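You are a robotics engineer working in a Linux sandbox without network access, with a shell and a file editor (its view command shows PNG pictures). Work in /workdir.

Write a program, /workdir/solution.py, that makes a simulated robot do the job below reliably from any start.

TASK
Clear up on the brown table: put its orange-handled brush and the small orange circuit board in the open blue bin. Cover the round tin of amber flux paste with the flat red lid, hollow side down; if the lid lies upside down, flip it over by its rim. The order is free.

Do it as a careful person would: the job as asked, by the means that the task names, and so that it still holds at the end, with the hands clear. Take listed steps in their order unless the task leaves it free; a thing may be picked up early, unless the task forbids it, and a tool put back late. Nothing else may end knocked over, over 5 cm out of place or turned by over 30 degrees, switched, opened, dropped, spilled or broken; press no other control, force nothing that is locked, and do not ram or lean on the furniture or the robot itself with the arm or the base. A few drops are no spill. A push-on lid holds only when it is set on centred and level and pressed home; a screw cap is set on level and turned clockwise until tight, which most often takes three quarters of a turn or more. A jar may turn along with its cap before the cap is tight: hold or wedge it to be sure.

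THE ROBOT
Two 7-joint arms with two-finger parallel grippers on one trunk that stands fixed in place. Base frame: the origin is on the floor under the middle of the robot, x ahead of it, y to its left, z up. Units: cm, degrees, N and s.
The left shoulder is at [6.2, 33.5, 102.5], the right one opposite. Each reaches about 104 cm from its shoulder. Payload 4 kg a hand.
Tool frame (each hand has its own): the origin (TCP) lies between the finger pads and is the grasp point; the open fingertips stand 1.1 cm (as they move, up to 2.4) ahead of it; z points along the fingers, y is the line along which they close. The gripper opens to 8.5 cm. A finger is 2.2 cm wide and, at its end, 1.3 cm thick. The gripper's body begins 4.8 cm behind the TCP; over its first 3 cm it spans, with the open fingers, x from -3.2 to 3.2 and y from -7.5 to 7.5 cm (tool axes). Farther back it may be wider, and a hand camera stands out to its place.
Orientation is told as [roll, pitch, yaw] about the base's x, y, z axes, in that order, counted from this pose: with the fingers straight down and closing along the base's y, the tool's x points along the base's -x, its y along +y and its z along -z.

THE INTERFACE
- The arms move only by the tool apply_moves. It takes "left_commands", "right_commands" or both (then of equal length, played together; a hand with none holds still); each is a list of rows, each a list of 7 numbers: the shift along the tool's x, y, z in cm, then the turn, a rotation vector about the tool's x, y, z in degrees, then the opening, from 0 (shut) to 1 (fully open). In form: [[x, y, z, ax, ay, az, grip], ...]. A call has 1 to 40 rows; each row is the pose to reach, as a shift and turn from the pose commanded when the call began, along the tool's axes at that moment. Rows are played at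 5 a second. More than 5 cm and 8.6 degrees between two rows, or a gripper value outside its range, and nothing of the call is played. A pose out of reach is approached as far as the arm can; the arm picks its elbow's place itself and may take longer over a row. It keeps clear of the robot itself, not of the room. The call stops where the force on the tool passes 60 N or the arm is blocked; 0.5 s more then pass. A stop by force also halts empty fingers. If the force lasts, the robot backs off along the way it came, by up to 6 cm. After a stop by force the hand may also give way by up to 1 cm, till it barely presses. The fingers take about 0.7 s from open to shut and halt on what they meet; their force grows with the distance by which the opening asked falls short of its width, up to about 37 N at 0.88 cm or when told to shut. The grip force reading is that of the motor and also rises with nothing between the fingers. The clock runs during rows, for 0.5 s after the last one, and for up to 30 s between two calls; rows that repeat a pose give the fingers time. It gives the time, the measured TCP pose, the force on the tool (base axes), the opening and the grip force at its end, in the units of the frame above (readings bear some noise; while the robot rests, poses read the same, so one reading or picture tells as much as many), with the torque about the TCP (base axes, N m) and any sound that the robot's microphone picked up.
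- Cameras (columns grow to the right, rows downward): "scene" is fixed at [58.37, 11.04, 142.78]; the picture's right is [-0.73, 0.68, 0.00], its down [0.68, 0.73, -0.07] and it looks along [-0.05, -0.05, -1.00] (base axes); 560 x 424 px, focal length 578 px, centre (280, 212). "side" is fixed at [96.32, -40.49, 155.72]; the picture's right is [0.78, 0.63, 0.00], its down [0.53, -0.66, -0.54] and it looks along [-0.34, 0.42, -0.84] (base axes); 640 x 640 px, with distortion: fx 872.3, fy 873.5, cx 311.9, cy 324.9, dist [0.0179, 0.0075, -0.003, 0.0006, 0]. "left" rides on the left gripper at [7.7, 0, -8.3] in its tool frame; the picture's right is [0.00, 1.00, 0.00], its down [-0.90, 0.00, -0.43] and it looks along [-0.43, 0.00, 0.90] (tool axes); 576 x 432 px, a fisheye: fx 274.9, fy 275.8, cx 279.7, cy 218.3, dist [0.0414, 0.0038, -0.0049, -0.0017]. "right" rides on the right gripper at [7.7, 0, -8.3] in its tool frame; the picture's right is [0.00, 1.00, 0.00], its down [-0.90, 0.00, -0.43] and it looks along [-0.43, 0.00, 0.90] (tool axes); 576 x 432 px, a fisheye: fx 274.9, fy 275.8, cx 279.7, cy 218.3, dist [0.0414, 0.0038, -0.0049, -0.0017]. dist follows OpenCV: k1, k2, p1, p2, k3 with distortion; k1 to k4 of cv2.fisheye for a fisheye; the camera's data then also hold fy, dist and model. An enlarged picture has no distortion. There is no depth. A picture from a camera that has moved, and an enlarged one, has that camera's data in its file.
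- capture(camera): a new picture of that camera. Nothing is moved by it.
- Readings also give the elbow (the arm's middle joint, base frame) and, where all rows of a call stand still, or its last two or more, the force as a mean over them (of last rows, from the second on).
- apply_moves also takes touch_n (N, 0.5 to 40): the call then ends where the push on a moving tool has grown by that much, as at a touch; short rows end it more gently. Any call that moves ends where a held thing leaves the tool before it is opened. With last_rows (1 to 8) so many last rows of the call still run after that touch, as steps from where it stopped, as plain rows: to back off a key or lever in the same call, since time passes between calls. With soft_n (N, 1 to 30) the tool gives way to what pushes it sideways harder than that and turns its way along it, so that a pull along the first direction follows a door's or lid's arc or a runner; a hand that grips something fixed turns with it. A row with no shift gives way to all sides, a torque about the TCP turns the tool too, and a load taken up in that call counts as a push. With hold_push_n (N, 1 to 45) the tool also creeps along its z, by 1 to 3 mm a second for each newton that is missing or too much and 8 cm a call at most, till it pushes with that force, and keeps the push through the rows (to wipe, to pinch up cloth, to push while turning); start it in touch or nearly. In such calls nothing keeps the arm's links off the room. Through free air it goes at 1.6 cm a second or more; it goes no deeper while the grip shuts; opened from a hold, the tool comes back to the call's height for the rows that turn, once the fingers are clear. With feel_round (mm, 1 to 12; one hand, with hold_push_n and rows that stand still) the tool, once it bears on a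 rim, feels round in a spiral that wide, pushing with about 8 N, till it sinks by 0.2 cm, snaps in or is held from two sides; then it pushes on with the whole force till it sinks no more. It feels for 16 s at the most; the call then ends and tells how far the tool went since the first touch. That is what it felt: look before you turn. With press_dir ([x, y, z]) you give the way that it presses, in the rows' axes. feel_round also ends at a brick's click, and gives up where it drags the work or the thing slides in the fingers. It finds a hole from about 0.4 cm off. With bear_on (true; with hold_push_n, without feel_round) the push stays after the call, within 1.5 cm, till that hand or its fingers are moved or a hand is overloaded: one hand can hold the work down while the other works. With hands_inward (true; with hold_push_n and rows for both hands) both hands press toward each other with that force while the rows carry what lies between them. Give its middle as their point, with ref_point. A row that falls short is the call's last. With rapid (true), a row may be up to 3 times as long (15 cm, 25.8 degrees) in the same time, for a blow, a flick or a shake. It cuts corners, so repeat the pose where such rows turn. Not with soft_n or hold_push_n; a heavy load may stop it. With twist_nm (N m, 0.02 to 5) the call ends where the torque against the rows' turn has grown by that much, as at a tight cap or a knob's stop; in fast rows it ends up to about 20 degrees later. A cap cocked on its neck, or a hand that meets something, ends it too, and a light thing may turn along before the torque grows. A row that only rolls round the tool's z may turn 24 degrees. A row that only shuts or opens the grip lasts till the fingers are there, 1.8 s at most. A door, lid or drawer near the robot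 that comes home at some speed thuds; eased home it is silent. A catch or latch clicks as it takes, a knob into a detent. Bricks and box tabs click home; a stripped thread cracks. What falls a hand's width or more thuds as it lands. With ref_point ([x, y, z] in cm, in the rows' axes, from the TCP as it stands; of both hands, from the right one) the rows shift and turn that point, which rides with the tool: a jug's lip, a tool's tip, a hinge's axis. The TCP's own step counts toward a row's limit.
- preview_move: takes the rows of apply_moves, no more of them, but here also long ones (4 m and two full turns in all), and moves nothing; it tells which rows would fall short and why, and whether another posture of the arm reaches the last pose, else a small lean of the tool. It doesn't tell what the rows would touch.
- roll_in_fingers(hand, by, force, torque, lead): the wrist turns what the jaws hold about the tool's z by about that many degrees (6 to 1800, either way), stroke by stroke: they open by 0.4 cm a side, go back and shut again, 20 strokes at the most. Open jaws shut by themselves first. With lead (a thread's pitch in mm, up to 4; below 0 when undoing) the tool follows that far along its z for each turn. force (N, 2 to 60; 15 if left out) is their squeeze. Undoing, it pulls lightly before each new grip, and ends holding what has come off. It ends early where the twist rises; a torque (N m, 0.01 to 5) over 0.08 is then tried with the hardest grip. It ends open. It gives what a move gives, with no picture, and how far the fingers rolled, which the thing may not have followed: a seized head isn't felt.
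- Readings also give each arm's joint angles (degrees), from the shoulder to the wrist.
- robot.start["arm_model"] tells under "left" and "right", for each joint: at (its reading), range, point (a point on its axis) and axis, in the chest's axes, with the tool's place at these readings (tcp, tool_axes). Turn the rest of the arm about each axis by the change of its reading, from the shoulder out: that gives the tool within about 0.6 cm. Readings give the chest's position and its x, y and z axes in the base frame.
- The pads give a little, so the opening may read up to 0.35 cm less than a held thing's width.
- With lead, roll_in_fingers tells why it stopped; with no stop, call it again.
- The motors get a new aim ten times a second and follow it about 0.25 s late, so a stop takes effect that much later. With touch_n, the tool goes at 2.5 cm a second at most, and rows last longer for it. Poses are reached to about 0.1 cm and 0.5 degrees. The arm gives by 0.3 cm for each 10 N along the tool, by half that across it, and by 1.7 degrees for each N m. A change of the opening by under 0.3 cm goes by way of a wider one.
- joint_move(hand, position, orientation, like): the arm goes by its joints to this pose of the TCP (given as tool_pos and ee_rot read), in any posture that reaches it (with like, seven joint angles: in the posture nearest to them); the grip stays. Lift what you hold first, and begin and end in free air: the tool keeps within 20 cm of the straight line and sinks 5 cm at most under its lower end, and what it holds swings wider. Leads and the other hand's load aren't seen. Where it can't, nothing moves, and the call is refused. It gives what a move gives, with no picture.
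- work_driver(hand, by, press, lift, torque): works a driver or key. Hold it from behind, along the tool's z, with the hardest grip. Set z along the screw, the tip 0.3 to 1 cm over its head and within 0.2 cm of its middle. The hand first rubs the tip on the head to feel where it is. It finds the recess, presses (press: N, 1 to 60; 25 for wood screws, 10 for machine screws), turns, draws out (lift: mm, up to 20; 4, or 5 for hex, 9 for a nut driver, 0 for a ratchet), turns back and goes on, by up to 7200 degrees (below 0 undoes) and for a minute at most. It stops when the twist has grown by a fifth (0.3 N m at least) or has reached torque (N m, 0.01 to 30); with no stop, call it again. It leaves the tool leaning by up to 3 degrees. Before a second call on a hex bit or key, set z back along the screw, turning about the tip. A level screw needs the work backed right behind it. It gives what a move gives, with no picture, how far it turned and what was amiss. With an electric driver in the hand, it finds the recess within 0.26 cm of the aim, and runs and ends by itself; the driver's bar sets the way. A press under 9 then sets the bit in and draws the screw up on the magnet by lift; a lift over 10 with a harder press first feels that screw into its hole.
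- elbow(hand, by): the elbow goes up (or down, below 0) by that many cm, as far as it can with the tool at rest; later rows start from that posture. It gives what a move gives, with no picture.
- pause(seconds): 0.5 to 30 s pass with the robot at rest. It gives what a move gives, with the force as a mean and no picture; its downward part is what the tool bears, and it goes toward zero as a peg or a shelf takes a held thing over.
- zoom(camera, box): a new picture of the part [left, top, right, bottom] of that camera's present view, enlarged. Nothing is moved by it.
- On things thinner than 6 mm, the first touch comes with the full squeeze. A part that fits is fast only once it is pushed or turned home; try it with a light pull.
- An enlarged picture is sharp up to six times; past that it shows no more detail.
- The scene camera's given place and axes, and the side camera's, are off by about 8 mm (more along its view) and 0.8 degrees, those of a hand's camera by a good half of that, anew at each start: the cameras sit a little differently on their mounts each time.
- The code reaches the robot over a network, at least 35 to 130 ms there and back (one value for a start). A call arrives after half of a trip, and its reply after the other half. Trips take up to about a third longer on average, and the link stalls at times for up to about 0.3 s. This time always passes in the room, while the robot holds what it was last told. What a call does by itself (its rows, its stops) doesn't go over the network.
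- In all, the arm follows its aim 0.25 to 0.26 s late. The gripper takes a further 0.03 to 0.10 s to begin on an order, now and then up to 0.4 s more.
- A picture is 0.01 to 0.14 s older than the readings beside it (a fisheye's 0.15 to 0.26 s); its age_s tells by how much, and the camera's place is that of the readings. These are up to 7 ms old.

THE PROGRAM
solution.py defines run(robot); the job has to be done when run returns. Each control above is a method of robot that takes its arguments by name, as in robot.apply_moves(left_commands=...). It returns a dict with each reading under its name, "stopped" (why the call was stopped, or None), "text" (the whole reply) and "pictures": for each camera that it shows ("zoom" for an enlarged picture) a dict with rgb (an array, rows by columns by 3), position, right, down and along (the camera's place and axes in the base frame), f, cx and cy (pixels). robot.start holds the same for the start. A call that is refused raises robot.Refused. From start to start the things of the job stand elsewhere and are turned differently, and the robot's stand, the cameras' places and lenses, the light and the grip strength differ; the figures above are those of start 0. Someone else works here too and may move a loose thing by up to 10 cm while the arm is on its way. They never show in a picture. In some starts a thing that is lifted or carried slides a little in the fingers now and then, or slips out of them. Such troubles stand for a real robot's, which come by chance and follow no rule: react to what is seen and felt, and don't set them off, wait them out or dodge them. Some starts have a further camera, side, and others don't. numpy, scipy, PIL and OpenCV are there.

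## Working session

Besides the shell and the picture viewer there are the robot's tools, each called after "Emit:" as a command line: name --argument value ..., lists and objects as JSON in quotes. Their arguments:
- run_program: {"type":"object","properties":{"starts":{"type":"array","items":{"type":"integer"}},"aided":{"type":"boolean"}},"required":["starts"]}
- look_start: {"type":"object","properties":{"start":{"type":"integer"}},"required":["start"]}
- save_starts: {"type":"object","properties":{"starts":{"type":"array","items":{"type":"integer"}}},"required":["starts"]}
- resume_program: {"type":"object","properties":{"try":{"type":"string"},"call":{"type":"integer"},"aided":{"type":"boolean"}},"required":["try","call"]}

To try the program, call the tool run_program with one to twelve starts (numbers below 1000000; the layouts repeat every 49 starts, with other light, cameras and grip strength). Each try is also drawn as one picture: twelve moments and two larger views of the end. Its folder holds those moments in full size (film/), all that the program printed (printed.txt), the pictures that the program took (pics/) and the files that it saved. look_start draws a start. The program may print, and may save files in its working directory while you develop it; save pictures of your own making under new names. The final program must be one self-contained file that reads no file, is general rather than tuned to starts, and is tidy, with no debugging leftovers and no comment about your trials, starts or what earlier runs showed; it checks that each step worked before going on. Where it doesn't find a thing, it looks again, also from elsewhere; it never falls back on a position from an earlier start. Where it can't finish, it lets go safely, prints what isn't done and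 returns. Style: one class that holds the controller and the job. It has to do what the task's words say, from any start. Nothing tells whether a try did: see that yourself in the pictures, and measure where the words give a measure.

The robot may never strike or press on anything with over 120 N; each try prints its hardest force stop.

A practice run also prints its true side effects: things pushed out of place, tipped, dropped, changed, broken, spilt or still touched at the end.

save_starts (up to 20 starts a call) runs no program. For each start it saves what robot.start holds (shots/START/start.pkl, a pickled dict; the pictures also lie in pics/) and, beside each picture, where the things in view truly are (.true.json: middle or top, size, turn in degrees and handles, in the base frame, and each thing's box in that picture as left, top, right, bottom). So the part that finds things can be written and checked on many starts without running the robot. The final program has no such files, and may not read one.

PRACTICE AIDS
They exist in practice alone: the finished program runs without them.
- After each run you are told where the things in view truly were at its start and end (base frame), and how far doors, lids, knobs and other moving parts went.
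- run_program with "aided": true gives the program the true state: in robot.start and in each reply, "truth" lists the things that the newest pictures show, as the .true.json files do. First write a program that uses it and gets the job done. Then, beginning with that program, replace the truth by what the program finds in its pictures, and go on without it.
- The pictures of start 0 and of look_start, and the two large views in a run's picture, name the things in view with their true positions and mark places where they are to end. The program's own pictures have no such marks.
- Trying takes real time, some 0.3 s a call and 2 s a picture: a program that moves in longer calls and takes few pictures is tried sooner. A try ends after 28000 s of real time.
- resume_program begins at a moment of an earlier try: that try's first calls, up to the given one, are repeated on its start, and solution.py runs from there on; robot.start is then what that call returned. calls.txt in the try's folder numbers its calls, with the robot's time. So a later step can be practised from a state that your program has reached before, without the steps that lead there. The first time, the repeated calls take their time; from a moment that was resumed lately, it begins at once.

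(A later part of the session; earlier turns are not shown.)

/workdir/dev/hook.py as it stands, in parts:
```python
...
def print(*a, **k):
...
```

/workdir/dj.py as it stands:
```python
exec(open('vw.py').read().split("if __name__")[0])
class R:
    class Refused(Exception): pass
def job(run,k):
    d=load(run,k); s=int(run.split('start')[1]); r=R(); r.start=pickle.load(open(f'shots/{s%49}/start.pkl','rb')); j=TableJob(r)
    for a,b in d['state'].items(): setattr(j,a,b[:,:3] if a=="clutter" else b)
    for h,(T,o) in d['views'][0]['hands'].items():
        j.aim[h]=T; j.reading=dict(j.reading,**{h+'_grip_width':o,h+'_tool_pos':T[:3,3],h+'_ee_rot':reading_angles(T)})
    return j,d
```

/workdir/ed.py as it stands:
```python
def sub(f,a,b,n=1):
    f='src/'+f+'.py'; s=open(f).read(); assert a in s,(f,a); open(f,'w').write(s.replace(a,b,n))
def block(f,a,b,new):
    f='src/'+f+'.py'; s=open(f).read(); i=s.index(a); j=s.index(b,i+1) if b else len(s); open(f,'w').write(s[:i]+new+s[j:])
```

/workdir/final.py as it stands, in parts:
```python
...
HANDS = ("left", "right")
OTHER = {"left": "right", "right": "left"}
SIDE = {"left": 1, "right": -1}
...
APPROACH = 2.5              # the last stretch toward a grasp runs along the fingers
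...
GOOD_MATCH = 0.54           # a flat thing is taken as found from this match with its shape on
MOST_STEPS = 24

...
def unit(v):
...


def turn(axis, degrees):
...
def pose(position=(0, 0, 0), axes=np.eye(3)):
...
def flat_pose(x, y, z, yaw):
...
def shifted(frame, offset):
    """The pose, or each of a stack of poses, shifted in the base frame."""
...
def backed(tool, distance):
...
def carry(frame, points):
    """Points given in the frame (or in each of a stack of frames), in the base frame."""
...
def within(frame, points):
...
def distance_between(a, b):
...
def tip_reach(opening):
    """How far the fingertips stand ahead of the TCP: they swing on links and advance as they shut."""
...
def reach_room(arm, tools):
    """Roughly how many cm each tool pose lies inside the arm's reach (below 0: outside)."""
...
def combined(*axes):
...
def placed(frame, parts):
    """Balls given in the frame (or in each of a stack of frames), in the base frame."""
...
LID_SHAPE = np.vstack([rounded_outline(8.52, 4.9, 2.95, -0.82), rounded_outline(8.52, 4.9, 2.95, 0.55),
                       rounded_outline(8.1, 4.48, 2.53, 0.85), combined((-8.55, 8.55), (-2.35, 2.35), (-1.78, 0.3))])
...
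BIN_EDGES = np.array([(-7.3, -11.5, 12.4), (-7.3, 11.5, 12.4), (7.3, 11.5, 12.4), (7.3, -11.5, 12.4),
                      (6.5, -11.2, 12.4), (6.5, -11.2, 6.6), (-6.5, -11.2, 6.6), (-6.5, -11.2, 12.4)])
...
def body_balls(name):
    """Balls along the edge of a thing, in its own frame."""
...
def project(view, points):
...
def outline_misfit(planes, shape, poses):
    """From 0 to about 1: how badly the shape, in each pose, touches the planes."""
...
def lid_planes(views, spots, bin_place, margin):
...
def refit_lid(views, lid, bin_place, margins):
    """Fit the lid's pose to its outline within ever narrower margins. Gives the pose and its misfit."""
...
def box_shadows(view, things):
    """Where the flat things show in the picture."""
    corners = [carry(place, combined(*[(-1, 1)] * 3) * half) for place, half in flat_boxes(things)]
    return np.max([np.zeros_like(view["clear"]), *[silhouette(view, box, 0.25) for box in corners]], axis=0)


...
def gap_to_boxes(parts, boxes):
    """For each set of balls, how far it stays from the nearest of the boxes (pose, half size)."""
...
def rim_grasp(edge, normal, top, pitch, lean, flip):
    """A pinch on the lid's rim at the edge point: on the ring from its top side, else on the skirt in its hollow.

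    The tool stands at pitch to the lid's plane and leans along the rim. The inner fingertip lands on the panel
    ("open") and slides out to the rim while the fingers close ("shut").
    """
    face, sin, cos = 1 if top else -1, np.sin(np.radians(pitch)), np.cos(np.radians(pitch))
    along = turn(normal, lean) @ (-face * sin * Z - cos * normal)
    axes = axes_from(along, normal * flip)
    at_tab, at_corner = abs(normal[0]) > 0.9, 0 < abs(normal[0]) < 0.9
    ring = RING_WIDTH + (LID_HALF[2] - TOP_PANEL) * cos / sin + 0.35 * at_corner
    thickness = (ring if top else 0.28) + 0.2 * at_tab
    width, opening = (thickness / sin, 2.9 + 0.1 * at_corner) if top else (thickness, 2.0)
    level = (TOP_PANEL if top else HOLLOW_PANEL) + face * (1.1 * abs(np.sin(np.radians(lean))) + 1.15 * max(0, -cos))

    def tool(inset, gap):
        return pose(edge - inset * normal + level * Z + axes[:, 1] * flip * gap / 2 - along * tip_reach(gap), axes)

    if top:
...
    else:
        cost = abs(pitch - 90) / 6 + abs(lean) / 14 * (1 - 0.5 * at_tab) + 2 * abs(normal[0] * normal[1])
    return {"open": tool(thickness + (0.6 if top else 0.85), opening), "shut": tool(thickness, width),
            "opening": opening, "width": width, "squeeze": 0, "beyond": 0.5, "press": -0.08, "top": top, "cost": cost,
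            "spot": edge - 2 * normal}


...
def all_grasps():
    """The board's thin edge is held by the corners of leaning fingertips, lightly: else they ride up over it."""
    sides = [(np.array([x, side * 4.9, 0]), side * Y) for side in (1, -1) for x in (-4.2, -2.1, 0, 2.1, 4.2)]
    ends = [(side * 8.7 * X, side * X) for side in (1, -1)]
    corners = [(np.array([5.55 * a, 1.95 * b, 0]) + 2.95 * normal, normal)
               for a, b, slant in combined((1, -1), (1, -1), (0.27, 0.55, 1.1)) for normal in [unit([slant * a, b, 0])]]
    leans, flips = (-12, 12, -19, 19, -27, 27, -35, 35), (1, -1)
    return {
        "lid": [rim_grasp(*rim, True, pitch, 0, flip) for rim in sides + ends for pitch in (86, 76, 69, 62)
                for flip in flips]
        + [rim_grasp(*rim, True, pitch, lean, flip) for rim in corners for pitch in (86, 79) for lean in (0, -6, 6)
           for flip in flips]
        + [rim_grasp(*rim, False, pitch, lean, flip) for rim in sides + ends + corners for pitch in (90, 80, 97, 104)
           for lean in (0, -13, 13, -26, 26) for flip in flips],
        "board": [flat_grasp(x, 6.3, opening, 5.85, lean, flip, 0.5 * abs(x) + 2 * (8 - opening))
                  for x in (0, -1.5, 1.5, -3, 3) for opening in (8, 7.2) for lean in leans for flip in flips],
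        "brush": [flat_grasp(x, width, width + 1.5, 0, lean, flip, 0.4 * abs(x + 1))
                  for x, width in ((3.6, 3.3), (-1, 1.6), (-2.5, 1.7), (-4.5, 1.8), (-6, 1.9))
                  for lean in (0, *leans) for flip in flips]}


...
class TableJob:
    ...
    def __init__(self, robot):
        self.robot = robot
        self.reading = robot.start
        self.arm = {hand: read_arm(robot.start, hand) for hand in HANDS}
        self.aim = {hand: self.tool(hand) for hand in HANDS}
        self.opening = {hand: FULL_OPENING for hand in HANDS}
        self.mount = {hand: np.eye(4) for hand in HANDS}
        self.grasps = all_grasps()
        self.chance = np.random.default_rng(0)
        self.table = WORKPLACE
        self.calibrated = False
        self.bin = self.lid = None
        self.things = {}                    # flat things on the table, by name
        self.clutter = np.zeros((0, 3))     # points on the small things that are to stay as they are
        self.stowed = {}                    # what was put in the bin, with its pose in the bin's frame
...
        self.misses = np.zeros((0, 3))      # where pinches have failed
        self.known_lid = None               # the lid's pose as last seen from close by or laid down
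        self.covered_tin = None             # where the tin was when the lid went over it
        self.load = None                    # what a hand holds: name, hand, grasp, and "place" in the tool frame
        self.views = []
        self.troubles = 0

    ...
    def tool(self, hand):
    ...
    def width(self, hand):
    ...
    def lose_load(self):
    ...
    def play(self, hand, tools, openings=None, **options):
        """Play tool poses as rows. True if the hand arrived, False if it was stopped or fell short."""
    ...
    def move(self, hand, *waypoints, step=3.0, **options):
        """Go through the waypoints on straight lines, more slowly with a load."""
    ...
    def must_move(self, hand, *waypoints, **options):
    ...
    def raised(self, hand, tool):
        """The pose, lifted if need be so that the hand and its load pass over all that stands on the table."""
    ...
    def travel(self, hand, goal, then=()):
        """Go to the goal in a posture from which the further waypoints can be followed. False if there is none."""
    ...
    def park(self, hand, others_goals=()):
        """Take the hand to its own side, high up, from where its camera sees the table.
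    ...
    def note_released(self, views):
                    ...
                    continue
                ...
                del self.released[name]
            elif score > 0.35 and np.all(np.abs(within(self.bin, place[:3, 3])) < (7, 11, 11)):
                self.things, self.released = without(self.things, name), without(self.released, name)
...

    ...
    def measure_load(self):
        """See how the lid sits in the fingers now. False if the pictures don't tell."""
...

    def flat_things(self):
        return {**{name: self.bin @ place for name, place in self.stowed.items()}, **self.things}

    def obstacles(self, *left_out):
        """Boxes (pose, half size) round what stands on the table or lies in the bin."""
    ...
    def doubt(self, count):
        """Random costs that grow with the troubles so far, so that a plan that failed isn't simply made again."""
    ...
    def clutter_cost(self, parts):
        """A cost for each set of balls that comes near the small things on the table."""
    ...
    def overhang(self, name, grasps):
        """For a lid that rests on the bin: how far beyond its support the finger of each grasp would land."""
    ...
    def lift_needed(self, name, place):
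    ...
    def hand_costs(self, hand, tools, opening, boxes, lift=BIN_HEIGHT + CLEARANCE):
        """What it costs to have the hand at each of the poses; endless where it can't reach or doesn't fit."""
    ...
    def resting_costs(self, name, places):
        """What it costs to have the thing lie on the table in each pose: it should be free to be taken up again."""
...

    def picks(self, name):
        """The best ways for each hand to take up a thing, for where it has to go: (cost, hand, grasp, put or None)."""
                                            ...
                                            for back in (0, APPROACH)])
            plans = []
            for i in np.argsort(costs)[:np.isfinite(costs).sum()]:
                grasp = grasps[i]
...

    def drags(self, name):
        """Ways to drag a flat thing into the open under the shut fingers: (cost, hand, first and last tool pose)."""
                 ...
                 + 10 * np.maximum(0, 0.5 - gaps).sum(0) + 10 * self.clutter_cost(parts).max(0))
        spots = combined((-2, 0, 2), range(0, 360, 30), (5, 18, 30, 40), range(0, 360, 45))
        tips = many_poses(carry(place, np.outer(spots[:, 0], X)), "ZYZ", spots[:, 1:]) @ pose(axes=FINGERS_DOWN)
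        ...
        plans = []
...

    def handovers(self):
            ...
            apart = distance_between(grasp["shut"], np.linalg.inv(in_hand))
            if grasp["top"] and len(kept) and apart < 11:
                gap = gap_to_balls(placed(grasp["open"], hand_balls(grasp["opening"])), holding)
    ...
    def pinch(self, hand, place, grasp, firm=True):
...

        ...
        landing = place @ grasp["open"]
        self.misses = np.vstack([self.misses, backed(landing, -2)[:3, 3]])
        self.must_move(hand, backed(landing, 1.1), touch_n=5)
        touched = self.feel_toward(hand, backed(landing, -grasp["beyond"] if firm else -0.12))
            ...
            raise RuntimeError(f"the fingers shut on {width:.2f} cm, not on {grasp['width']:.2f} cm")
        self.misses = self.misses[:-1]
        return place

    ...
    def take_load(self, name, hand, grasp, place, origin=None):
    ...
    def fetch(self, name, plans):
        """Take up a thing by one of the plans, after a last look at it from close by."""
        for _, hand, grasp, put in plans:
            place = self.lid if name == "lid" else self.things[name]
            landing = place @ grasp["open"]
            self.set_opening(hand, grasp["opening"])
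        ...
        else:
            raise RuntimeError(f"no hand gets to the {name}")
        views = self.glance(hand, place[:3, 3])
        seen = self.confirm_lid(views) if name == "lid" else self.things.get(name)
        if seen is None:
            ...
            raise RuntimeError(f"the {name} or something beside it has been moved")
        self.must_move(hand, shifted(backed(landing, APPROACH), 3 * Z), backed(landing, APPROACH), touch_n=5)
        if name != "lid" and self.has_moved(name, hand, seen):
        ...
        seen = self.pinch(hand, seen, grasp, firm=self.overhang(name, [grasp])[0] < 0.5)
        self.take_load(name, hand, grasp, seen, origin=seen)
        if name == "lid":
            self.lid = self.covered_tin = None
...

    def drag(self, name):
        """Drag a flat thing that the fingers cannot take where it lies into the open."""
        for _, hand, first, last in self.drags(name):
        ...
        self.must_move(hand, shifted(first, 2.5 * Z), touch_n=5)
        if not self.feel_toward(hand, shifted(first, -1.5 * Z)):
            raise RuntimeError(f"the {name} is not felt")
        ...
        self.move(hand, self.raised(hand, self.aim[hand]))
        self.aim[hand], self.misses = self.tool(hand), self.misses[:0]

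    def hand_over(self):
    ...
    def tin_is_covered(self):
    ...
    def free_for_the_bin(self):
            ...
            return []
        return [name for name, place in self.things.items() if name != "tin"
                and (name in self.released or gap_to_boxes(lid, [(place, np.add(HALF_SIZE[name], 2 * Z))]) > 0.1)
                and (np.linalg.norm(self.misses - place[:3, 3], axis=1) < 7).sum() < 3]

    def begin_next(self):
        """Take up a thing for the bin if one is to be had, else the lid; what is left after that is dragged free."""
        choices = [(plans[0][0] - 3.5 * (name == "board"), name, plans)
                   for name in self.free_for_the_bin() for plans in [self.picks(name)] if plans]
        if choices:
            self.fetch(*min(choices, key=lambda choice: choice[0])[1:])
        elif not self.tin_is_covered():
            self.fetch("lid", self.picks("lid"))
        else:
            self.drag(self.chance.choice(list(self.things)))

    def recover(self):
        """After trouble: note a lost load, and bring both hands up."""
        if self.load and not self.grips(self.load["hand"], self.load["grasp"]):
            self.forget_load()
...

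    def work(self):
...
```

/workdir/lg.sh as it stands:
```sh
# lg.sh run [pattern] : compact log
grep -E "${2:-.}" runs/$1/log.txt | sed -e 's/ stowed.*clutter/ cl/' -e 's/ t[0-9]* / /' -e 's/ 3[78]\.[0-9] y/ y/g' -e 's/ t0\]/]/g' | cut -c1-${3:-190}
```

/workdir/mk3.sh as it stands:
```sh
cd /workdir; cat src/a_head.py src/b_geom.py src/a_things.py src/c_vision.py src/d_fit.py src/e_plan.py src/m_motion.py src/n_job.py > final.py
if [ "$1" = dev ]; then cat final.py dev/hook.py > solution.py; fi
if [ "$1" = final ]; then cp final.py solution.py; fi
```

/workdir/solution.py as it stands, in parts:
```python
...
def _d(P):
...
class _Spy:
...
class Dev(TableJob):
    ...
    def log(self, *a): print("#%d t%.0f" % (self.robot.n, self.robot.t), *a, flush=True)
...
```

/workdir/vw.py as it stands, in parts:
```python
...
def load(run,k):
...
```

```bash
cd /workdir && cat > e8.py <<'EOF'
from ed import *
sub('m_motion','''        self.misses = np.zeros((0, 3))      # where pinches have failed
''','''        self.misses = {name: [] for name in self.grasps}        # where the fingers have failed to take each thing
''')
block('n_job','    def picks(self, name):','            plans = []\n            for i in np.argsort(costs)[:np.isfinite','''    def grasp_costs(self, hand, name, place):
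        """What it costs this hand to come to each grasp on a thing that lies in this pose."""
        grasps, boxes, lift = self.grasps[name], self.obstacles(name), self.lift_needed(name, place)
        tools = place @ np.array([grasp["open"] for grasp in grasps])
        openings = np.array([grasp["opening"] for grasp in grasps])
        from_misses = np.linalg.norm(backed(tools, -2)[:, None, :3, 3] - np.reshape(self.misses[name], (-1, 3)), axis=2)
        costs = [grasp["cost"] for grasp in grasps] + 4 * np.exp(-(from_misses / 1.3) ** 2).sum(1)
        for opening in set(openings):
            same = openings == opening
            costs[same] += np.maximum(*[self.hand_costs(hand, backed(tools[same], back), opening, boxes, lift)
                                        for back in (0, APPROACH)])
        return costs + max(0, -SIDE[hand] * place[1, 3]) / 8

    def picks(self, name):
        """The best ways for each hand to take up a thing, for where it has to go: (cost, hand, grasp, put or None)."""
        place, grasps, destinations = self.place_of(name), self.grasps[name], self.destinations(name)
        best, tipping = [], 2 * np.minimum(self.overhang(name, grasps), 3.5)
        for hand in HANDS:
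            costs = self.grasp_costs(hand, name, place) + tipping + self.doubt(len(grasps))
''')
block('n_job','    def drags(self, name):','        spots = combined((-2, 0, 2)','''    def shifts_in_bin(self):
        """Shifts that bring the lid up to the walls of the bin that it lies in, and what it costs to take it there."""
        outline = within(self.bin, carry(self.lid, LID_SHAPE))[:, :2]
        room = np.array([(-6.7, -10.5) - outline.min(0), (0, 0), (6.7, 10.5) - outline.max(0)])
        shifts = combined(*room.T, (0,)) @ self.bin[:3, :3].T
        shifts = shifts[np.linalg.norm(shifts, axis=1) > 0.6]
        costs = [min(self.grasp_costs(hand, "lid", shifted(self.lid, shift)).min() for hand in HANDS)
                 for shift in shifts]
        return shifts, np.minimum(costs, 30 - np.linalg.norm(shifts, axis=1))

    def shifts_on_table(self, name):
        """Shifts that bring a flat thing into the open, and what each costs."""
        shifts = combined(np.arange(-9, 10, 1.5), np.arange(-9, 10, 1.5), (0,))
        shifts = shifts[np.linalg.norm(shifts, axis=1) > 2.5]
        stages = np.array([[shifted(self.things[name], shift * u) for shift in shifts] for u in (0.1, 0.4, 0.7, 1)])
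        parts = placed(stages, body_balls(name))
        rubbing = np.maximum(0, 0.5 - gap_to_boxes(parts, self.obstacles(name))).sum(0)
        return shifts, (self.resting_costs(name, stages[-1]) + np.linalg.norm(shifts, axis=1) / 3
                        + 10 * rubbing + 10 * self.clutter_cost(parts).max(0))

    def drags(self, name):
        """Ways to drag a thing under the shut fingers to where it can be taken: (cost, hand, first and last pose)."""
        place, boxes = self.place_of(name), self.obstacles(name)
        shifts, costs = self.shifts_in_bin() if name == "lid" else self.shifts_on_table(name)
        costs = costs + self.doubt(len(shifts))
''')
sub('n_job','''    def flat_things(self):''','''    def place_of(self, name):
        return self.lid if name == "lid" else self.things[name]

    def is_in_bin(self, place):
        return np.all(np.abs(within(self.bin, place[:3, 3])) < (7, 11, 11))

    def flat_things(self):''')
sub('m_motion','np.all(np.abs(within(self.bin, place[:3, 3])) < (7, 11, 11)):','self.is_in_bin(place):')
sub('n_job','''if grasp["top"] and len(kept) and apart < 11:''','''if grasp["top"] and grasp["cost"] < 8 and len(kept) and apart < 11:''')
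sub('n_job','''        self.misses = np.vstack([self.misses, backed(landing, -2)[:3, 3]])
''','')
sub('n_job','''        self.misses = self.misses[:-1]
''','')
sub('n_job','''        for _, hand, grasp, put in plans:
            place = self.lid if name == "lid" else self.things[name]
''','''        place = self.place_of(name)
        for _, hand, grasp, put in plans:
''')
sub('n_job','''        else:
            raise RuntimeError(f"no hand gets to the {name}")
        views = self.glance''','''        else:
            self.misses[name] += [backed(place @ plan[2]["open"], -2)[:3, 3] for plan in plans[:1]]
            raise RuntimeError(f"no hand gets to the {name}")
        views = self.glance''')
sub('n_job','''        self.must_move(hand, shifted(backed(landing, APPROACH), 3 * Z)''','''        self.misses[name].append(backed(landing, -2)[:3, 3])        # it counts as a miss till the pinch has worked
        self.must_move(hand, shifted(backed(landing, APPROACH), 3 * Z)''')
sub('n_job','''        self.take_load(name, hand, grasp, seen, origin=seen)
''','''        self.misses[name] = []
        self.take_load(name, hand, grasp, seen, origin=seen)
''')
sub('n_job','"""Drag a flat thing that the fingers cannot take where it lies into the open."""','"""Drag a thing that the fingers cannot take where it lies to a better place."""')
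sub('n_job','shifted(first, -1.5 * Z)','shifted(first, -2.2 * Z)')
sub('n_job','''        self.aim[hand], self.misses = self.tool(hand), self.misses[:0]
''','''        self.aim[hand], self.misses[name], self.troubles = self.tool(hand), [], self.troubles + 1
''')
sub('n_job','''        return [name for name, place in self.things.items() if name != "tin"
''','''        return [name for name, place in self.things.items() if name != "tin" and len(self.misses[name]) < MOST_MISSES
''')
sub('n_job','''> 0.1)
                and (np.linalg.norm(self.misses - place[:3, 3], axis=1) < 7).sum() < 3]''','''> 0.1)]''')
block('n_job','''        if choices:
''','    def recover(','''        if choices:
            return self.fetch(*min(choices, key=lambda choice: choice[0])[1:])
        if self.tin_is_covered():
            return self.drag(self.chance.choice(list(self.things)))
        plans = self.picks("lid")
        if self.is_in_bin(self.lid) and not (plans and len(self.misses["lid"]) < MOST_MISSES):
            return self.drag("lid")
        return self.fetch("lid", plans)

''')
sub('n_job','else the lid; what is left after that is dragged free."""','else the lid; what cannot be taken is dragged free."""')
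sub('a_head','MOST_STEPS = 24','MOST_MISSES = 3             # after so many failed grasps a thing is dragged to another place\nMOST_STEPS = 24')
EOF
python3 e8.py && sh mk3.sh x && awk 'length>120{print FILENAME": "FNR": "length}' final.py; cat > t28.py <<'EOF'
exec(open('dj.py').read())
import time
j,d=job(sys.argv[1],int(sys.argv[2])); j.released={}
for tr in (0,3):
    j.troubles=tr; t0=time.process_time(); print([(round(p[0],1),p[1],round(p[2]['cost'],1)) for p in j.picks('lid')],time.process_time()-t0)
    t0=time.process_time(); print([(round(p[0],1),p[1],(p[3]-p[2])[:2,3].round(1)) for p in j.drags('lid')],time.process_time()-t0)
EOF
python3 t28.py 035_start276 20; python3 t7.py 0 14 31 38
```

```text
final.py: 844: 121
[(np.float64(12.3), 'left', np.float64(3.8))] 0.49366325199999994
[(np.float64(9.4), 'left', array([2.5, 0.5])), (np.float64(10.1), 'left', array([-0.8,  0. ])), (np.float64(10.1), 'left', array([-0.8, -0. ]))] 0.3506125729999998
[(np.float64(12.4), 'left', np.float64(3.3)), (np.float64(12.5), 'left', np.float64(3.3)), (np.float64(12.7), 'left', np.float64(3.8))] 0.5336471139999999
[(np.float64(9.7), 'left', array([-0.8,  0. ])), (np.float64(11.6), 'left', array([2.5, 0.5])), (np.float64(12.0), 'left', array([-0.8,  0.7]))] 0.3879159879999996
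0 lid 6.4 l H2.1 | ho19.6 g2.3 put7.1 | brush 3.3 l T1.5 put1.8 | board 22.0 l T4.5 put11.0 7s
14 lid 7.6 l H2.9 | ho16.4 g3.1 put3.2 | brush 3.7 l T1.4 put2.0 | board 15.2 l T1.9 put9.0 10s
31 lid 7.5 l H3.3 | ho15.4 g0.4 put3.4 | brush 3.5 l T1.5 put1.7 | board 10.6 l T2.1 put7.2 12s
38 lid 23.9 l T3.1 put19.8 | brush 3.4 l T1.4 put1.7 | board 9.5 r T2.1 put7.4 10s
```

```bash
cd /workdir && sed -n 844p final.py && python3 - <<'EOF'
from ed import *
sub('m_motion','# what left a hand and is unseen or astray, with its expected pose in the bin','# what has left a hand and is unseen or astray: its pose in the bin or None')
EOF
cat > dev/inbin.py <<'EOF'

class Mischief(Dev):
    done = False
    def deliver(self):
        if self.done or self.load["name"] != "lid" or (TOP and not self.load["grasp"]["top"]): return super().deliver()
        self.done = True; hand = self.load["hand"]; self.park(OTHER[hand]); self.measure_load()
        u = np.random.default_rng(int(abs(self.robot.start["left_tool_pos"][0] * 977)))
        side = np.eye(4) if self.load["grasp"]["top"] else pose(axes=turn(X, 180))
        opts = [self.bin @ flat_pose(u.uniform(-.5, .5), -0.5, 15.5, y + u.uniform(-8, 8)) @ side @ pose(axes=turn(Y, p)) @ np.linalg.inv(self.load["place"]) for y in (90, 270) for p in (0, -10, 10)]
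        for T in sorted(opts, key=lambda T: -min(reach_room(self.arm[hand], T), 4)):
            self.park(OTHER[hand], [T])
            if self.travel(hand, self.raised(hand, T), [T]):
                self.move(hand, T); break
        self.log("DROP", _d(self.tool(hand) @ self.load["place"]))
        self.play(hand, [self.aim[hand]] * 3, [min(8.5, self.width(hand) + 2)] * 3)
        if self.load: self.lose_load()
def run(robot):
    j = Mischief(_Spy(robot)); j.work(); j.log("end")
EOF
sh mk3.sh dev; (cat dev/inbin.py; echo 'TOP = True') >> solution.py; awk 'length>120{print FILENAME": "FNR": "length}' final.py; python3 -c "import solution"
```

```text
        self.released = {}                  # what left a hand and is unseen or astray, with its expected pose in the bin
```

Emit:
run_program --starts '[3,11,18,31]' --aided true

```text
start 3: the program ran to its end; ended at 927 s after 501 calls; force stops 0; side effects: none; picture: runs/036_start3/film.png
truly, at the start (base frame, cm): flat brush middle [54.1, 2.7, 38.5], turned 16.0 degrees; parts bin middle [67.1, 21.4, 44.2], turned 81.0 degrees; audio board middle [59.1, -7.6, 38.7], turned -99.0 degrees; lid middle [63.5, 18.5, 46.5], turned -99.0 degrees; tin of flux paste middle [69.5, -2.6, 38.8], turned 84.0 degrees; piece of sleeving middle [49.7, -5.4, 38.3]; brass lug middle [54.5, -1.2, 38.1], turned -89.0 degrees; screw middle [47.2, 2.6, 38.3], turned -170.0 degrees; fan rotor middle [61.3, -38.0, 39.4], turned to -0.0 degrees (shut 0.0, open 360.0)
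truly, at the end (base frame, cm): flat brush middle [66.8, 20.5, 38.9], turned 8.0 degrees; parts bin middle [67.1, 21.3, 44.2], turned 82.0 degrees; audio board middle [48.1, 9.0, 38.7], turned -90.0 degrees; lid middle [70.3, -2.3, 39.8], turned 114.0 degrees; tin of flux paste middle [69.5, -2.6, 38.8], turned 84.0 degrees; piece of sleeving middle [49.7, -5.4, 38.3]; fan rotor middle [61.3, -38.0, 39.4], turned to -0.0 degrees (shut 0.0, open 360.0); brass lug middle [54.5, -1.2, 38.1], turned -89.0 degrees
truly, parts that move: fan rotor turns from 0 (shut) to 360 (open) degrees: -0 at the start, -0 to -0 on the way, -0 at the end; fan head turns from 0 (shut) to 25 (open) degrees: -0 at the start, -0 to -0 on the way, -0 at the end; small pliers handle turns from 0 (shut) to 30 (open) degrees: 0 at the start, 0 to 0 on the way, 0 at the end
Trying again: the lid has left the fingers
Trying again: the fingers shut on 0.83 cm, not on 1.63 cm
Trying again: the fingers shut on 0.82 cm, not on 1.63 cm
Trying again: the lid or something beside it has been moved
Trying again: the fingers shut on 0.82 cm, not on 1.63 cm
Trying again: the fingers shut on 0.84 cm, not on 1.63 cm
Trying again: the lid or something beside it has been moved
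Trying again: the fingers shut on 0.85 cm, not on 1.63 cm
Trying again: the fingers shut on 0.86 cm, not on 1.63 cm
Trying again: the fingers shut on 0.84 cm, not on 1.63 cm
Not done: the board

start 11: the program ran to its end; ended at 483 s after 270 calls; force stops 0; side effects: none; picture: runs/036_start11/film.png
truly, at the start (base frame, cm): flat brush middle [49.1, -2.3, 38.5], turned 16.0 degrees; parts bin middle [54.4, 15.8, 44.2], turned -69.0 degrees; audio board middle [55.1, -7.5, 38.7], turned -89.0 degrees; lid middle [59.8, 13.4, 47.0], turned -90.0 degrees; tin of flux paste middle [71.3, -12.4, 38.8], turned 90.0 degrees; piece of sleeving middle [44.7, -10.4, 38.3]; brass lug middle [49.5, -6.2, 38.1], turned -89.0 degrees; screw middle [42.2, -2.4, 38.3], turned -170.0 degrees; fan rotor middle [56.3, -43.0, 39.4], turned to -0.0 degrees (shut 0.0, open 360.0)
truly, at the end (base frame, cm): flat brush middle [54.5, 14.8, 38.9], turned 21.0 degrees; parts bin middle [54.4, 15.8, 44.2], turned -69.0 degrees; audio board middle [54.5, 15.7, 40.1], turned -99.0 degrees; lid middle [71.3, -12.6, 39.6], turned -7.0 degrees; tin of flux paste middle [71.3, -12.4, 38.8], turned 90.0 degrees; piece of sleeving middle [44.7, -10.4, 38.3]; brass lug middle [49.4, -6.2, 38.1], turned -89.0 degrees; fan rotor middle [56.3, -43.0, 39.4], turned to -0.0 degrees (shut 0.0, open 360.0); screw middle [42.2, -2.4, 38.3], turned -170.0 degrees
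truly, parts that move: fan rotor turns from 0 (shut) to 360 (open) degrees: -0 at the start, -0 to -0 on the way, -0 at the end; fan head turns from 0 (shut) to 25 (open) degrees: -0 at the start, -0 to -0 on the way, -0 at the end; small pliers handle turns from 0 (shut) to 30 (open) degrees: 0 at the start, 0 to 0 on the way, 0 at the end
Trying again: the lid has left the fingers
Trying again: the fingers shut on 0.87 cm, not on 1.63 cm
Trying again: the fingers shut on 0.86 cm, not on 1.63 cm
Trying again: the brush met something on its way down
The job is done.

start 18: the program ran to its end; ended at 650 s after 376 calls; force stops 0; side effects: none; picture: runs/036_start18/film.png
truly, at the start (base frame, cm): flat brush middle [49.1, -7.3, 38.5], turned 16.0 degrees; parts bin middle [61.5, 5.9, 44.2], turned 89.0 degrees; audio board middle [55.1, -12.5, 38.7], turned -89.0 degrees; lid middle [60.0, 6.8, 45.6], turned -90.0 degrees; tin of flux paste middle [67.1, -19.3, 38.8], turned -5.0 degrees
truly, at the end (base frame, cm): flat brush middle [61.6, 6.1, 38.9], turned -1.0 degrees; parts bin middle [61.5, 6.1, 44.2], turned 89.0 degrees; audio board middle [64.3, 6.1, 40.2], turned -59.0 degrees; lid middle [67.1, -19.4, 39.8], turned 23.0 degrees; tin of flux paste middle [67.1, -19.3, 38.8], turned -5.0 degrees; piece of sleeving middle [44.7, -15.4, 38.3]; brass lug middle [49.2, -11.2, 38.1], turned -89.0 degrees; screw middle [42.2, -7.4, 38.3], turned -170.0 degrees
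truly, parts that move: fan rotor turns from 0 (shut) to 360 (open) degrees: -0 at the start, -0 to -0 on the way, -0 at the end; fan head turns from 0 (shut) to 25 (open) degrees: -0 at the start, -0 to -0 on the way, -0 at the end
Trying again: the lid has left the fingers
Trying again: the fingers shut on 0.83 cm, not on 1.63 cm
Trying again: the fingers shut on 0.00 cm, not on 1.63 cm
Trying again: the fingers shut on 0.83 cm, not on 1.63 cm
Trying again: the fingers shut on 0.84 cm, not on 1.63 cm
The job is done.

start 31: the program ran to its end; ended at 445 s after 258 calls; force stops 0; side effects: none; picture: runs/036_start31/film.png
truly, at the start (base frame, cm): flat brush middle [54.1, -2.3, 38.5], turned 16.0 degrees; parts bin middle [70.0, 17.9, 44.2], turned 87.0 degrees; audio board middle [60.1, -7.5, 38.7], turned -89.0 degrees; lid middle [67.7, 18.0, 39.2], turned 149.0 degrees; tin of flux paste middle [73.5, -4.1, 38.8], turned 93.0 degrees; piece of sleeving middle [49.7, -10.4, 38.3]; brass lug middle [54.5, -6.2, 38.1], turned -89.0 degrees
truly, at the end (base frame, cm): flat brush middle [69.9, 19.0, 38.9], turned 12.0 degrees; parts bin middle [70.0, 17.9, 44.2], turned 87.0 degrees; audio board middle [69.9, 17.7, 40.2], turned -64.0 degrees; lid middle [74.0, -3.7, 39.8], turned -77.0 degrees; tin of flux paste middle [73.6, -4.1, 38.8], turned 93.0 degrees; piece of sleeving middle [49.2, -10.1, 38.3]; brass lug middle [54.1, -6.2, 38.1], turned -89.0 degrees; screw middle [47.2, -2.4, 38.3], turned -170.0 degrees
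truly, parts that move: fan rotor turns from 0 (shut) to 360 (open) degrees: -0 at the start, -0 to -0 on the way, -0 at the end; small pliers handle turns from 0 (shut) to 30 (open) degrees: 0 at the start, 0 to 0 on the way, 0 at the end; fan head turns from 0 (shut) to 25 (open) degrees: -0 at the start, -0 to -0 on the way, -0 at the end
Trying again: the lid is not where it was
Trying again: the lid has left the fingers
The job is done.
```

```bash
cd /workdir && for s in 3 11 18 31; do echo == $s; sh lg.sh 036_start$s 'pinch|felt|drag|Trying|load v|DROP|survey' 330 | sed 's/ board\[.*//;s/ bo br.*//;s/\[.begin_next.*//;s/ tool \[[^]]*\]//' | cut -c1-130 | awk '/DROP/{p=1} p' | head -$([ $s = 3 ] && echo 24 || echo 17); done
```

```text
== 3
#43 DROP [67.7 21.3 53.6 y175] 
Trying again: the lid has left the fingers ['deliver', 'lose_load']
#53 survey v7 bi lid[67.5 21.7 40.1 y-7 t1](e-0.00,0.12,-0.06 t0)
#53 drag lid ['18.7 l [67.3 21.8 43.6 y-165 t175] to [1.77 1.02]', '28.4 l [67.5 21.9 43.6 y-135 t175] to [-2.43 -1.58]'] 
#59   dragged True [ 0.13 -0.15 -0.04] [-2.2, -1.6, 7.3] 
#69 survey v9 bi lid[69.4 22.7 40.2 y-7 t1](e0.12,0.16,-0.02 t0)
#76 pinch left in thing [-7.25 -3.5   2.81] [ 0.05  0.05 -1.  ]  
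Trying again: the fingers shut on 0.83 cm, not on 1.63 cm 
#91 survey v12 bi lid[69.1 22.0 40.4 y-10 t3](e0.14,0.10,0.21 t0)
#98 pinch left in thing [-7.25 -3.5   2.81] [ 0.05  0.05 -1.  ]  
Trying again: the fingers shut on 0.82 cm, not on 1.63 cm 
#113 survey v15 bi li
#113 drag lid ['21.6 l [68.8 21.5 44.0 y-90 t175] to [0.14 0.99]', '22.4 l [68.8 21.6 44.0 y-165 t175] to [-0.24 -1.72]'] 
#119   dragged True [ 0.33 -0.4  -0.05] [0.3, -1.8, 6.2] 
#129 survey v17 bi lid[69.1 22.5 40.2 y167 t1](e0.09,0.16,-0.02 t0)
Trying again: the lid or something beside it has been moved 
#145 survey v20 bi li
#145 drag lid ['29.4 l [68.9 22.7 43.6 y165 t175] to [-0.33 -2.58]', '29.8 l [68.9 22.7 43.6 y-150 t175] to [-0.37 -2.58]'] 
#151   dragged True [ 0.28  0.06 -0.05] [1.4, 2.6, 6.2] 
#161 survey v22 bi lid[68.8 19.9 40.4 y167 t3](e0.09,0.10,0.24 t0)
#170 pinch left in thing [ 7.42 -3.32  2.91] [-0.12 -0.03 -0.99]  
Trying again: the fingers shut on 0.82 cm, not on 1.63 cm 
#188 survey v25 bi lid[68.6 20.5 40.5 y-12 t4](e0.12,0.07,0.30 t0)
#188 drag lid ['18.7 l [68.6 20.7 44.0 y-135 t175] to [0.31 2.17]', '19.2 l [68.5 20.6 44.0 y-150 t175] to [0.56 2.14]'] 
== 11
#45 DROP [54.0 15.5 53.6 y24 t10] 
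Trying again: the lid has left the fingers ['deliver', 'lose_load']
#56 survey v7 bi lid[55.0 15.9 40.2 y-157 t2](e-0.10,0.13,0.02 t0)
#56 drag lid ['15.1 l [55.0 15.7 43.7 y-0 t175] to [0.48 2.07]', '16.9 r [54.6 15.3 44.0 y-166 t162] to [0.48 2.07]'] 
#64   dragged True [ 0.21 -0.13 -0.05] [-0.8, -1.7, 7.0] 
#76 survey v9 bi lid[55.6 17.9 40.3 y23 t1](e-0.12,0.06,0.05 t0)
#88 pinch right in thing [-7.42 -3.32  2.91] [ 0.12 -0.03 -0.99]  
Trying again: the fingers shut on 0.87 cm, not on 1.63 cm 
#105 survey v12 bi lid[55.5 17.2 40.3 y21 t1](e-0.05,0.10,0.08 t0)
#116 pinch right in thing [-7.25 -3.5   2.81] [ 0.05  0.05 -1.  ]  
Trying again: the fingers shut on 0.86 cm, not on 1.63 cm 
#133 survey v15 bi lid[55.4 16.5 40.2 y18 t1](e-0.05,0.17,0.04 t0)
#144 pinch right in thing [-7.42 -3.32  2.91] [ 0.12 -0.03 -0.99]  
#148   felt [ 0.01 -0.   -0.05] w 0.90 
#153 load v17 True moved 0.55 cm 1.7 deg [54.3 15.5 55.0 y17] (e-0.00,0.07,-0.00 t0) w 0.90 
#161 load v19 True moved 0.18 cm 0.6 deg [71.4 -12.1 55.0 y-6] (e-0.02,0.21,0.10 t0) w 0.90 
#181 survey v22 bi lid[71.3 -12.5 39.6 y-8 t2](e-0.00,0.07,-0.02 t2)
== 18
#42 DROP [62.0 6.2 53.2 y178] 
Trying again: the lid has left the fingers ['deliver', 'lose_load']
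#52 survey v7 bi lid[61.0 6.1 40.0 y-3 t3](e0.09,0.05,-0.17 t0)
#52 drag lid ['18.1 l [60.9 6.0 43.5 y150 t175] to [2.52 1.42]', '19.0 l [60.9 6.3 43.5 y-150 t175] to [ 2.42 -1.97]'] 
#58   dragged True [ 0.24 -0.09 -0.07] [-2.0, -0.9, 7.3] 
#68 survey v9 bi lid[63.6 7.5 40.1 y177 t3](e0.14,0.02,-0.13 t0)
#77 pinch right in thing [7.09 3.68 2.91] [ 0.02 -0.12 -0.99]  
Trying again: the fingers shut on 0.83 cm, not on 1.63 cm 
#92 survey v12 bi lid[63.4 6.8 40.1 y-7 t3](e0.14,0.01,-0.15 t0)
#103 pinch right in thing [-6.87 -3.85  2.91] [ 0.12  0.01 -0.99]  
Trying again: the fingers shut on 0.00 cm, not on 1.63 cm 
#119 survey v15 bi lid[61.8 7.8 40.0 y-176 t2](e0.17,0.07,-0.20 t0)
#119 drag lid ['21.2 l [61.6 7.9 43.5 y-165 t175] to [ 1.53 -2.96]', '24.2 r [61.0 7.8 43.8 y-46 t162] to [ 1.53 -2.96]'] 
#125   dragged True [ 0.3   0.13 -0.01] [-1.3, 3.0, 7.9] 
#135 survey v17 bi lid[63.4 5.0 39.9 y3 t2](e0.17,0.04,-0.32 t0)
#135 drag lid ['27.6 l [63.4 5.2 43.4 y-135 t175] to [-3.63  0.08]', '30.8 l [63.4 5.2 43.4 y-135 t175] to [-3.64 -0.2 ]'] 
#141   dragged True [ 0.46 -0.12 -0.05] [2.9, 0.2, 6.8] 
== 31
#96 DROP [54.3 -4.1 62.6 y-160 t74] 
Trying again: the lid has left the fingers ['deliver', 'lose_load']
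#108 survey v13 bi lid[60.5 -10.3 39.3 y-158 t174](e0.01,0.15,-0.08 t174)
#117 pinch left in thing [-4.    0.    2.57] [-0.21  0.   -0.98]  
#121   felt [-0.03 -0.01 -0.14] w 1.95 
#146 survey v18 bi li bo ti cl 63 
#156 pinch left in thing [-8.46 -1.05 -2.45] [0.   0.44 0.9 ]  
#160   felt [-0.    0.01  0.03] w 0.38 
#165 load v20 True moved 0.21 cm 1.6 deg [60.2 -10.3 54.3 y21 t173] (e-0.08,0.01,-0.04 t174) w 0.38 
#182 load v22 True moved 0.23 cm 0.7 deg [53.8 -4.0 62.8 y156 t91] (e-0.07,-0.04,-0.14 t91) w 0.38 
#183 pinch right in thing [-2.1  -4.81  2.64] [ 0.    0.24 -0.97]  
#187   felt [ 0.09  0.14 -0.01] w 1.29 
#195 load v23 True moved 0.11 cm 1.0 deg [54.0 -3.9 62.9 y157 t91] (e-0.00,-0.01,-0.14 t91) w 1.29 
#200 load v24 True moved 0.38 cm 1.1 deg [73.3 -3.9 54.6 y-78 t2] (e-0.18,-0.08,-0.27 t1) w 1.29 
#218 survey v27 bi lid[73.9 -3.7 39.9 y-78 t3](e-0.14,0.01,0.11 t0) bo cl 114 
#227 pinch left in thing [-0.92  0.    2.05] [-0.33  0.   -0.95]  
#231   felt [ 0.09  0.   -0.25] w 6.29 
```

```bash
cd /workdir && cat > t29.py <<'EOF'
exec(open('dj.py').read())
import glob
for run in ('036_start11','036_start18','036_start3'):
    prev=None
    for k in range(6,len(glob.glob(f'runs/{run}/v*.pkl'))+1):
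        L=load(run,k)['state']['load']
        if L and L['name']=='lid' and L['grasp']['cost']>8:
            T=np.linalg.inv(L['place']); n=L['grasp']['shut'][:3,1]; n=n*np.sign(n[:2]@T[:2,3]); tip=T[:3,3]+T[:3,2]*tip_reach(0.9); c=np.array([5.55,1.95])*np.sign(tip[:2])
            print(run,k,'tip inset %.2f z %.2f'%(2.95-(tip[:2]-c)@unit(n[:2]),tip[2]),unit(n[:2]).round(2),T[:3,2].round(2))
EOF
python3 t29.py; sh lg.sh 036_start3 'felt|feel' 100 | head -20 | tr '\n' ';'; sh lg.sh 036_start11 '.' 150 | tail -22 | head -12
```

```text
036_start11 17 tip inset 0.80 z 0.50 [-0.74 -0.68] [ 0.13 -0.03 -0.99]
036_start11 18 tip inset 1.26 z 0.61 [-0.74 -0.68] [ 0.12 -0.04 -0.99]
036_start11 19 tip inset 1.26 z 0.61 [-0.74 -0.68] [ 0.12 -0.04 -0.99]
036_start11 20 tip inset 1.23 z 0.47 [-0.74 -0.68] [ 0.12 -0.04 -0.99]
036_start18 33 tip inset 0.90 z 0.44 [-0.74  0.67] [ 0.05 -0.05 -1.  ]
036_start18 34 tip inset 1.05 z 0.87 [-0.74  0.67] [ 0.04 -0.06 -1.  ]
036_start18 35 tip inset 1.05 z 0.87 [-0.74  0.67] [ 0.04 -0.06 -1.  ]
036_start18 36 tip inset 1.21 z 0.78 [-0.74  0.67] [ 0.05 -0.06 -1.  ]
036_start3 52 tip inset 0.79 z 0.39 [-0.74 -0.67] [ 0.06  0.05 -1.  ]
036_start3 53 tip inset 1.26 z 0.40 [-0.74 -0.67] [ 0.06  0.02 -1.  ]
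036_start3 54 tip inset 1.26 z 0.40 [-0.74 -0.67] [ 0.06  0.02 -1.  ]
036_start3 55 tip inset 1.49 z 0.24 [-0.74 -0.67] [ 0.06  0.04 -1.  ]
#32   feel False short [-0.02  0.03 -0.01] ;#34   felt [-0.01 -0.07 -0.08] w 1.32 ;#58   feel True short [-0.02 -0.01  1.69] ;#78   feel True short [0.05 0.07 0.56] ;#100   feel True short [-0.01 -0.04  0.16] ;#118   feel True short [-0.02  0.06  1.36] ;#150   feel True short [-0.02  0.05  1.78] ;#172   feel True short [-0.02  0.07  0.17] ;#193   feel True short [ 0.19 -0.06  1.36] ;#209   feel True short [ 0.15 -0.22  1.72] ;#230   feel True short [-0.01  0.09  0.26] ;#274   feel True short [0.12 0.13 0.11] ;#292   feel True short [-0.01  0.08  1.49] ;#312   feel True short [ 0.09 -0.06  0.53] ;#330   feel True short [0.01 0.08 1.46] ;#352   feel True short [0.08 0.07 0.36] ;#373   feel True short [ 0.04 -0.08  1.74] ;#394   feel True short [ 0.01 -0.18  0.58] ;#396   felt [-0.01 -0.01  0.17] w 0.88 ;#415   feel True short [0.13 0.1  0.81] ;#195   feel True short [-0.32 -0.18  0.99] 
#197   felt [ 0.07  0.02 -0.21] w 1.71 
#204 glance v25 bi li bo 
#204 lower brush [54.0 16.8 39.7 y22 t10] tool [51.4 15.8 43.1 y-158 t171] 
Trying again: the brush met something on its way down ['deliver', 'deliver', 'lower', 'lower']
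#212 glance v26 bi li bo 
#212 lower brush [54.7 14.9 39.7 y22 t10] tool [52.2 14.0 43.1 y-158 t171] 
#215   feel False short [-0.03  0.03  0.02] 
#228 survey v28 bi li bo cl 93 
#228 fetch board ['9.8 l T', '10.1 l T', '10.4 r T'] 
#236 glance v29 bi li bo 
#239 close v30 board False score 0.85 d 0.10 orange 0.64 (e-0.15,0.05) (e-0.15,-0.05) 
```

```bash
cd /workdir && grep -h -A4 "pinch" runs/0[12]*/log.txt runs/03*/log.txt | awk '/pinch/{p=$0; next} /felt|Trying/{if(p!=""){print p " => " $0; p=""}}' | grep -E "in thing \[ ?-?[5-7]\.[0-9]+ +-?[34]\.[0-9]+ +-2" | sed 's/.*in thing//;s/#[0-9]* t[0-9]*//' | cut -c1-120 | head -12; cat > t30.py <<'EOF'
import pickle,glob,numpy as np,re
exec(open('final.py').read())
for f in sorted(glob.glob('runs/0[23]*/log.txt')):
    s=open(f).read()
    for m in re.finditer(r'in thing \[ ?-?[5-7]\.\d+ +-?[34]\.\d+ +-2.*\n(?:.*\n){1,3}?.*load v(\d+)',s):
        L=pickle.load(open(f[:-7]+'v%02d.pkl'%(int(m[1])+1),'rb'))['state']['load']
        if not L: continue
        T=np.linalg.inv(L['place']); n=L['grasp']['shut'][:3,1]; n=n*np.sign(n[:2]@T[:2,3]); tip=T[:3,3]+T[:3,2]*tip_reach(0.4); c=np.array([5.55,1.95])*np.sign(tip[:2]); m2=T[:3,1]*np.sign(T[:2,1]@T[:2,3])
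        print(f,'inset %.2f z %.2f'%(2.95-(tip[:2]-c)@unit(n[:2]),tip[2]),unit(n[:2]).round(2),m2.round(2))
EOF
python3 t30.py | tail -8
```

```text
 [-7.23  3.9  -2.53] [0.14 0.21 0.97]  =>    felt [0.   0.08 0.32] w 0.29 
 [-7.23  3.9  -2.53] [0.14 0.21 0.97]   =>    felt [0.   0.06 0.26] w 0.26 
 [-7.09  3.65 -2.63] [0.07 0.32 0.95]   =>    felt [0.05 0.12 0.41] w 0.35 
runs/033_start210/log.txt inset 0.92 z -0.35 [-0.51  0.86] [-0.7   0.72  0.01]
runs/034_start14/log.txt inset 0.84 z -0.49 [-0.53  0.85] [-0.68  0.7   0.22]
```

```bash
cd /workdir && cat > e9.py <<'EOF'
from ed import *
sub('e_plan','+ 0.35 * at_corner','- 0.35 * at_corner')
sub('e_plan','2.9 + 0.1 * at_corner','2.9 - 0.4 * at_corner')
block('e_plan','    corners = [','    leans, flips','''    corners = [(np.array([7.1 * a, 3.5 * b, 0]), unit([a, b, 0])) for a, b in combined((1, -1), (1, -1))]
''')
sub('e_plan','''        cost = abs(pitch - 76) / 9 + 1.5 * at_tab + 0.2 * abs(edge[0]) * (not at_tab) + (8 + abs(lean) / 3) * at_corner''',
'''        cost = abs(pitch - 76) / 9 + abs(lean) / 3 + (1.5 if at_tab else 9 if at_corner else 0.2 * abs(edge[0]))''')
sub('m_motion','# what has left a hand and is unseen or astray: its pose in the bin or None','# what has left a hand and is unseen or astray: its pose in the bin, or None')
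EOF
python3 e9.py; sh mk3.sh x; awk 'length>120{print FILENAME": "FNR": "length}' final.py; python3 t27.py 0 14 31 3 9 11 17 18 21 22 > o1.txt & python3 t27.py 23 24 28 32 36 37 38 40 42 1 > o2.txt; wait; cat o1.txt o2.txt | sed 's/\[[^]]*\] //' | tr '\n' ';'; sh lg.sh 036_start31 '.' 250 | head -5; H=420 C=3 python3 vw.py 036_start31:4
```

```text
0 -102 [(8, 8, 8), (1, 5, 8)];14 -116 [(8, 8, 8), (0, 5, 8)];31 87 [(2, 5, 8), (0, 0, 4)];3 81 [(4, 6, 8), (0, 0, 7)];9 -99 [(8, 8, 8), (1, 3, 8)];11 -69 [(7, 8, 8), (1, 6, 8)];17 -92 [(6, 7, 8), (2, 5, 8)];18 89 [(5, 8, 8), (0, 2, 8)];21 -107 [(7, 8, 8), (0, 4, 8)];22 69 [(6, 7, 8), (2, 4, 8)];23 -82 [(8, 8, 8), (1, 6, 8)];24 93 [(8, 8, 8), (0, 5, 8)];28 74 [(4, 8, 8), (0, 1, 8)];32 64 [(6, 7, 8), (0, 2, 8)];36 87 [(4, 7, 8), (0, 0, 4)];37 69 [(7, 8, 8), (1, 6, 8)];38 -76 [(6, 7, 8), (2, 5, 8)];40 76 [(7, 8, 8), (2, 5, 8)];42 98 [(7, 8, 8), (0, 2, 7)];1 -176 [(3, 6, 8), (2, 4, 8)];#21 survey v3 bin[69.9 18.0 y87](e-0.06,0.08) lid[67.6 18.1 y150 t178](e-0.08,0.15,-0.34 t180) board[60.0 -7.4 y1](e-0.05,0.10) brush[54.1 -2.2 y17](e0.05,0.10) tin[73.6 -4.0 y0](e0.05,0.10) cl 93 
#21 fetch lid ['9.0 l H', '9.9 l H', '10.5 l H'] 
#29 glance v4 bi li bo br ti 
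Trying again: the lid is not where it was ['begin_next', 'fetch', 'fetch']
#39 survey v6 bi li bo br ti cl 98 
```

View /workdir/v1.png

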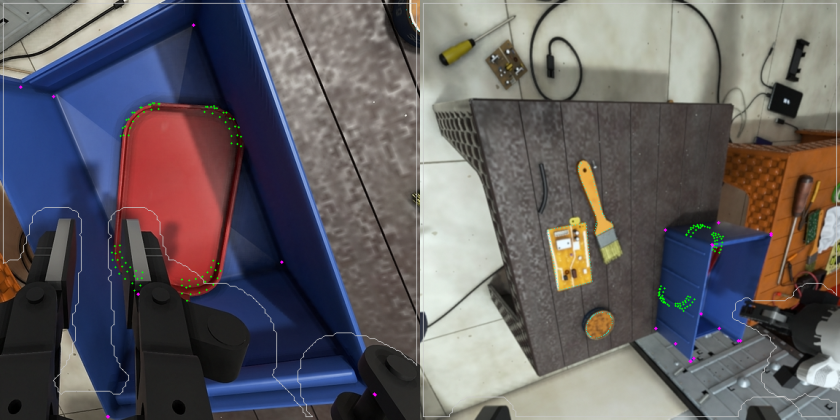

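```bash
cd /workdir && cat > t31.py <<'EOF'
exec(open('dj.py').read())
for run,k in (('036_start31',4),('035_start276',4),('035_start276',7)):
    j,d=job(run,k); v=d['views']
    for m in (4.85,2.65,1.55):
        pl=[lid_planes([x],carry(j.lid,body_balls('lid')[:,:3]),j.bin,m) for x in v]; print(run,m,[(len(p),p[:,4].sum()) for p in pl],end=' ')
    print([(round(f[1],2),round(distance_between(f[0],j.lid),2)) for f in [refit_lid(v,j.lid,j.bin,(4,1.8,.7)[i:]) for i in range(3)]], outline_misfit(np.vstack(pl),LID_SHAPE,j.lid[None]))
EOF
python3 t31.py
```

```text
036_start31 4.85 [(46, np.float64(25.0)), (48, np.float64(44.0))] 036_start31 2.65 [(46, np.float64(25.0)), (48, np.float64(44.0))] 036_start31 1.55 [(46, np.float64(25.0)), (48, np.float64(44.0))] [(np.float64(0.65), np.float64(0.23)), (np.float64(0.65), np.float64(0.23)), (np.float64(0.65), np.float64(0.23))] [0.8]
035_start276 4.85 [(46, np.float64(23.0)), (48, np.float64(29.0))] 035_start276 2.65 [(46, np.float64(23.0)), (48, np.float64(29.0))] 035_start276 1.55 [(46, np.float64(23.0)), (48, np.float64(29.0))] [(np.float64(0.61), np.float64(2.04)), (np.float64(0.56), np.float64(0.53)), (np.float64(0.54), np.float64(0.29))] [0.73]
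035_start276 4.85 [(46, np.float64(28.0)), (48, np.float64(26.0))] 035_start276 2.65 [(46, np.float64(28.0)), (48, np.float64(26.0))] 035_start276 1.55 [(46, np.float64(28.0)), (48, np.float64(26.0))] [(np.float64(0.47), np.float64(0.27)), (np.float64(0.47), np.float64(0.27)), (np.float64(0.49), np.float64(0.14))] [0.61]
```

```bash
cd /workdir && cat > t32.py <<'EOF'
exec(open('dj.py').read())
j,d=job('036_start31',4); view=d['views'][1]
edges = project(view, carry(j.bin, BIN_EDGES)).clip(-5000, 5000).astype(np.int32)
th = int(0.8 * view["f"] / distance_between(view["camera"], j.bin)) + 2
im=view['rgb'].copy(); m=cv2.polylines(np.zeros_like(view['clear']), [edges], True, 1, th); a=im.copy(); a[m>0]=a[m>0]//2+100; a[view['red']>0]=(255,255,0)
c=project(view,j.lid[:3,3]).astype(int); sl=np.s_[max(0,c[1]-130):c[1]+110,c[0]-90:c[0]+130]
cv2.imwrite('v1.png',cv2.resize(np.hstack([im[sl],a[sl]])[...,::-1],None,fx=1.6,fy=1.6)); print(im.shape,th,view['red'].sum())
EOF
python3 t32.py
```

```text
(576, 576, 3) 6 510
```

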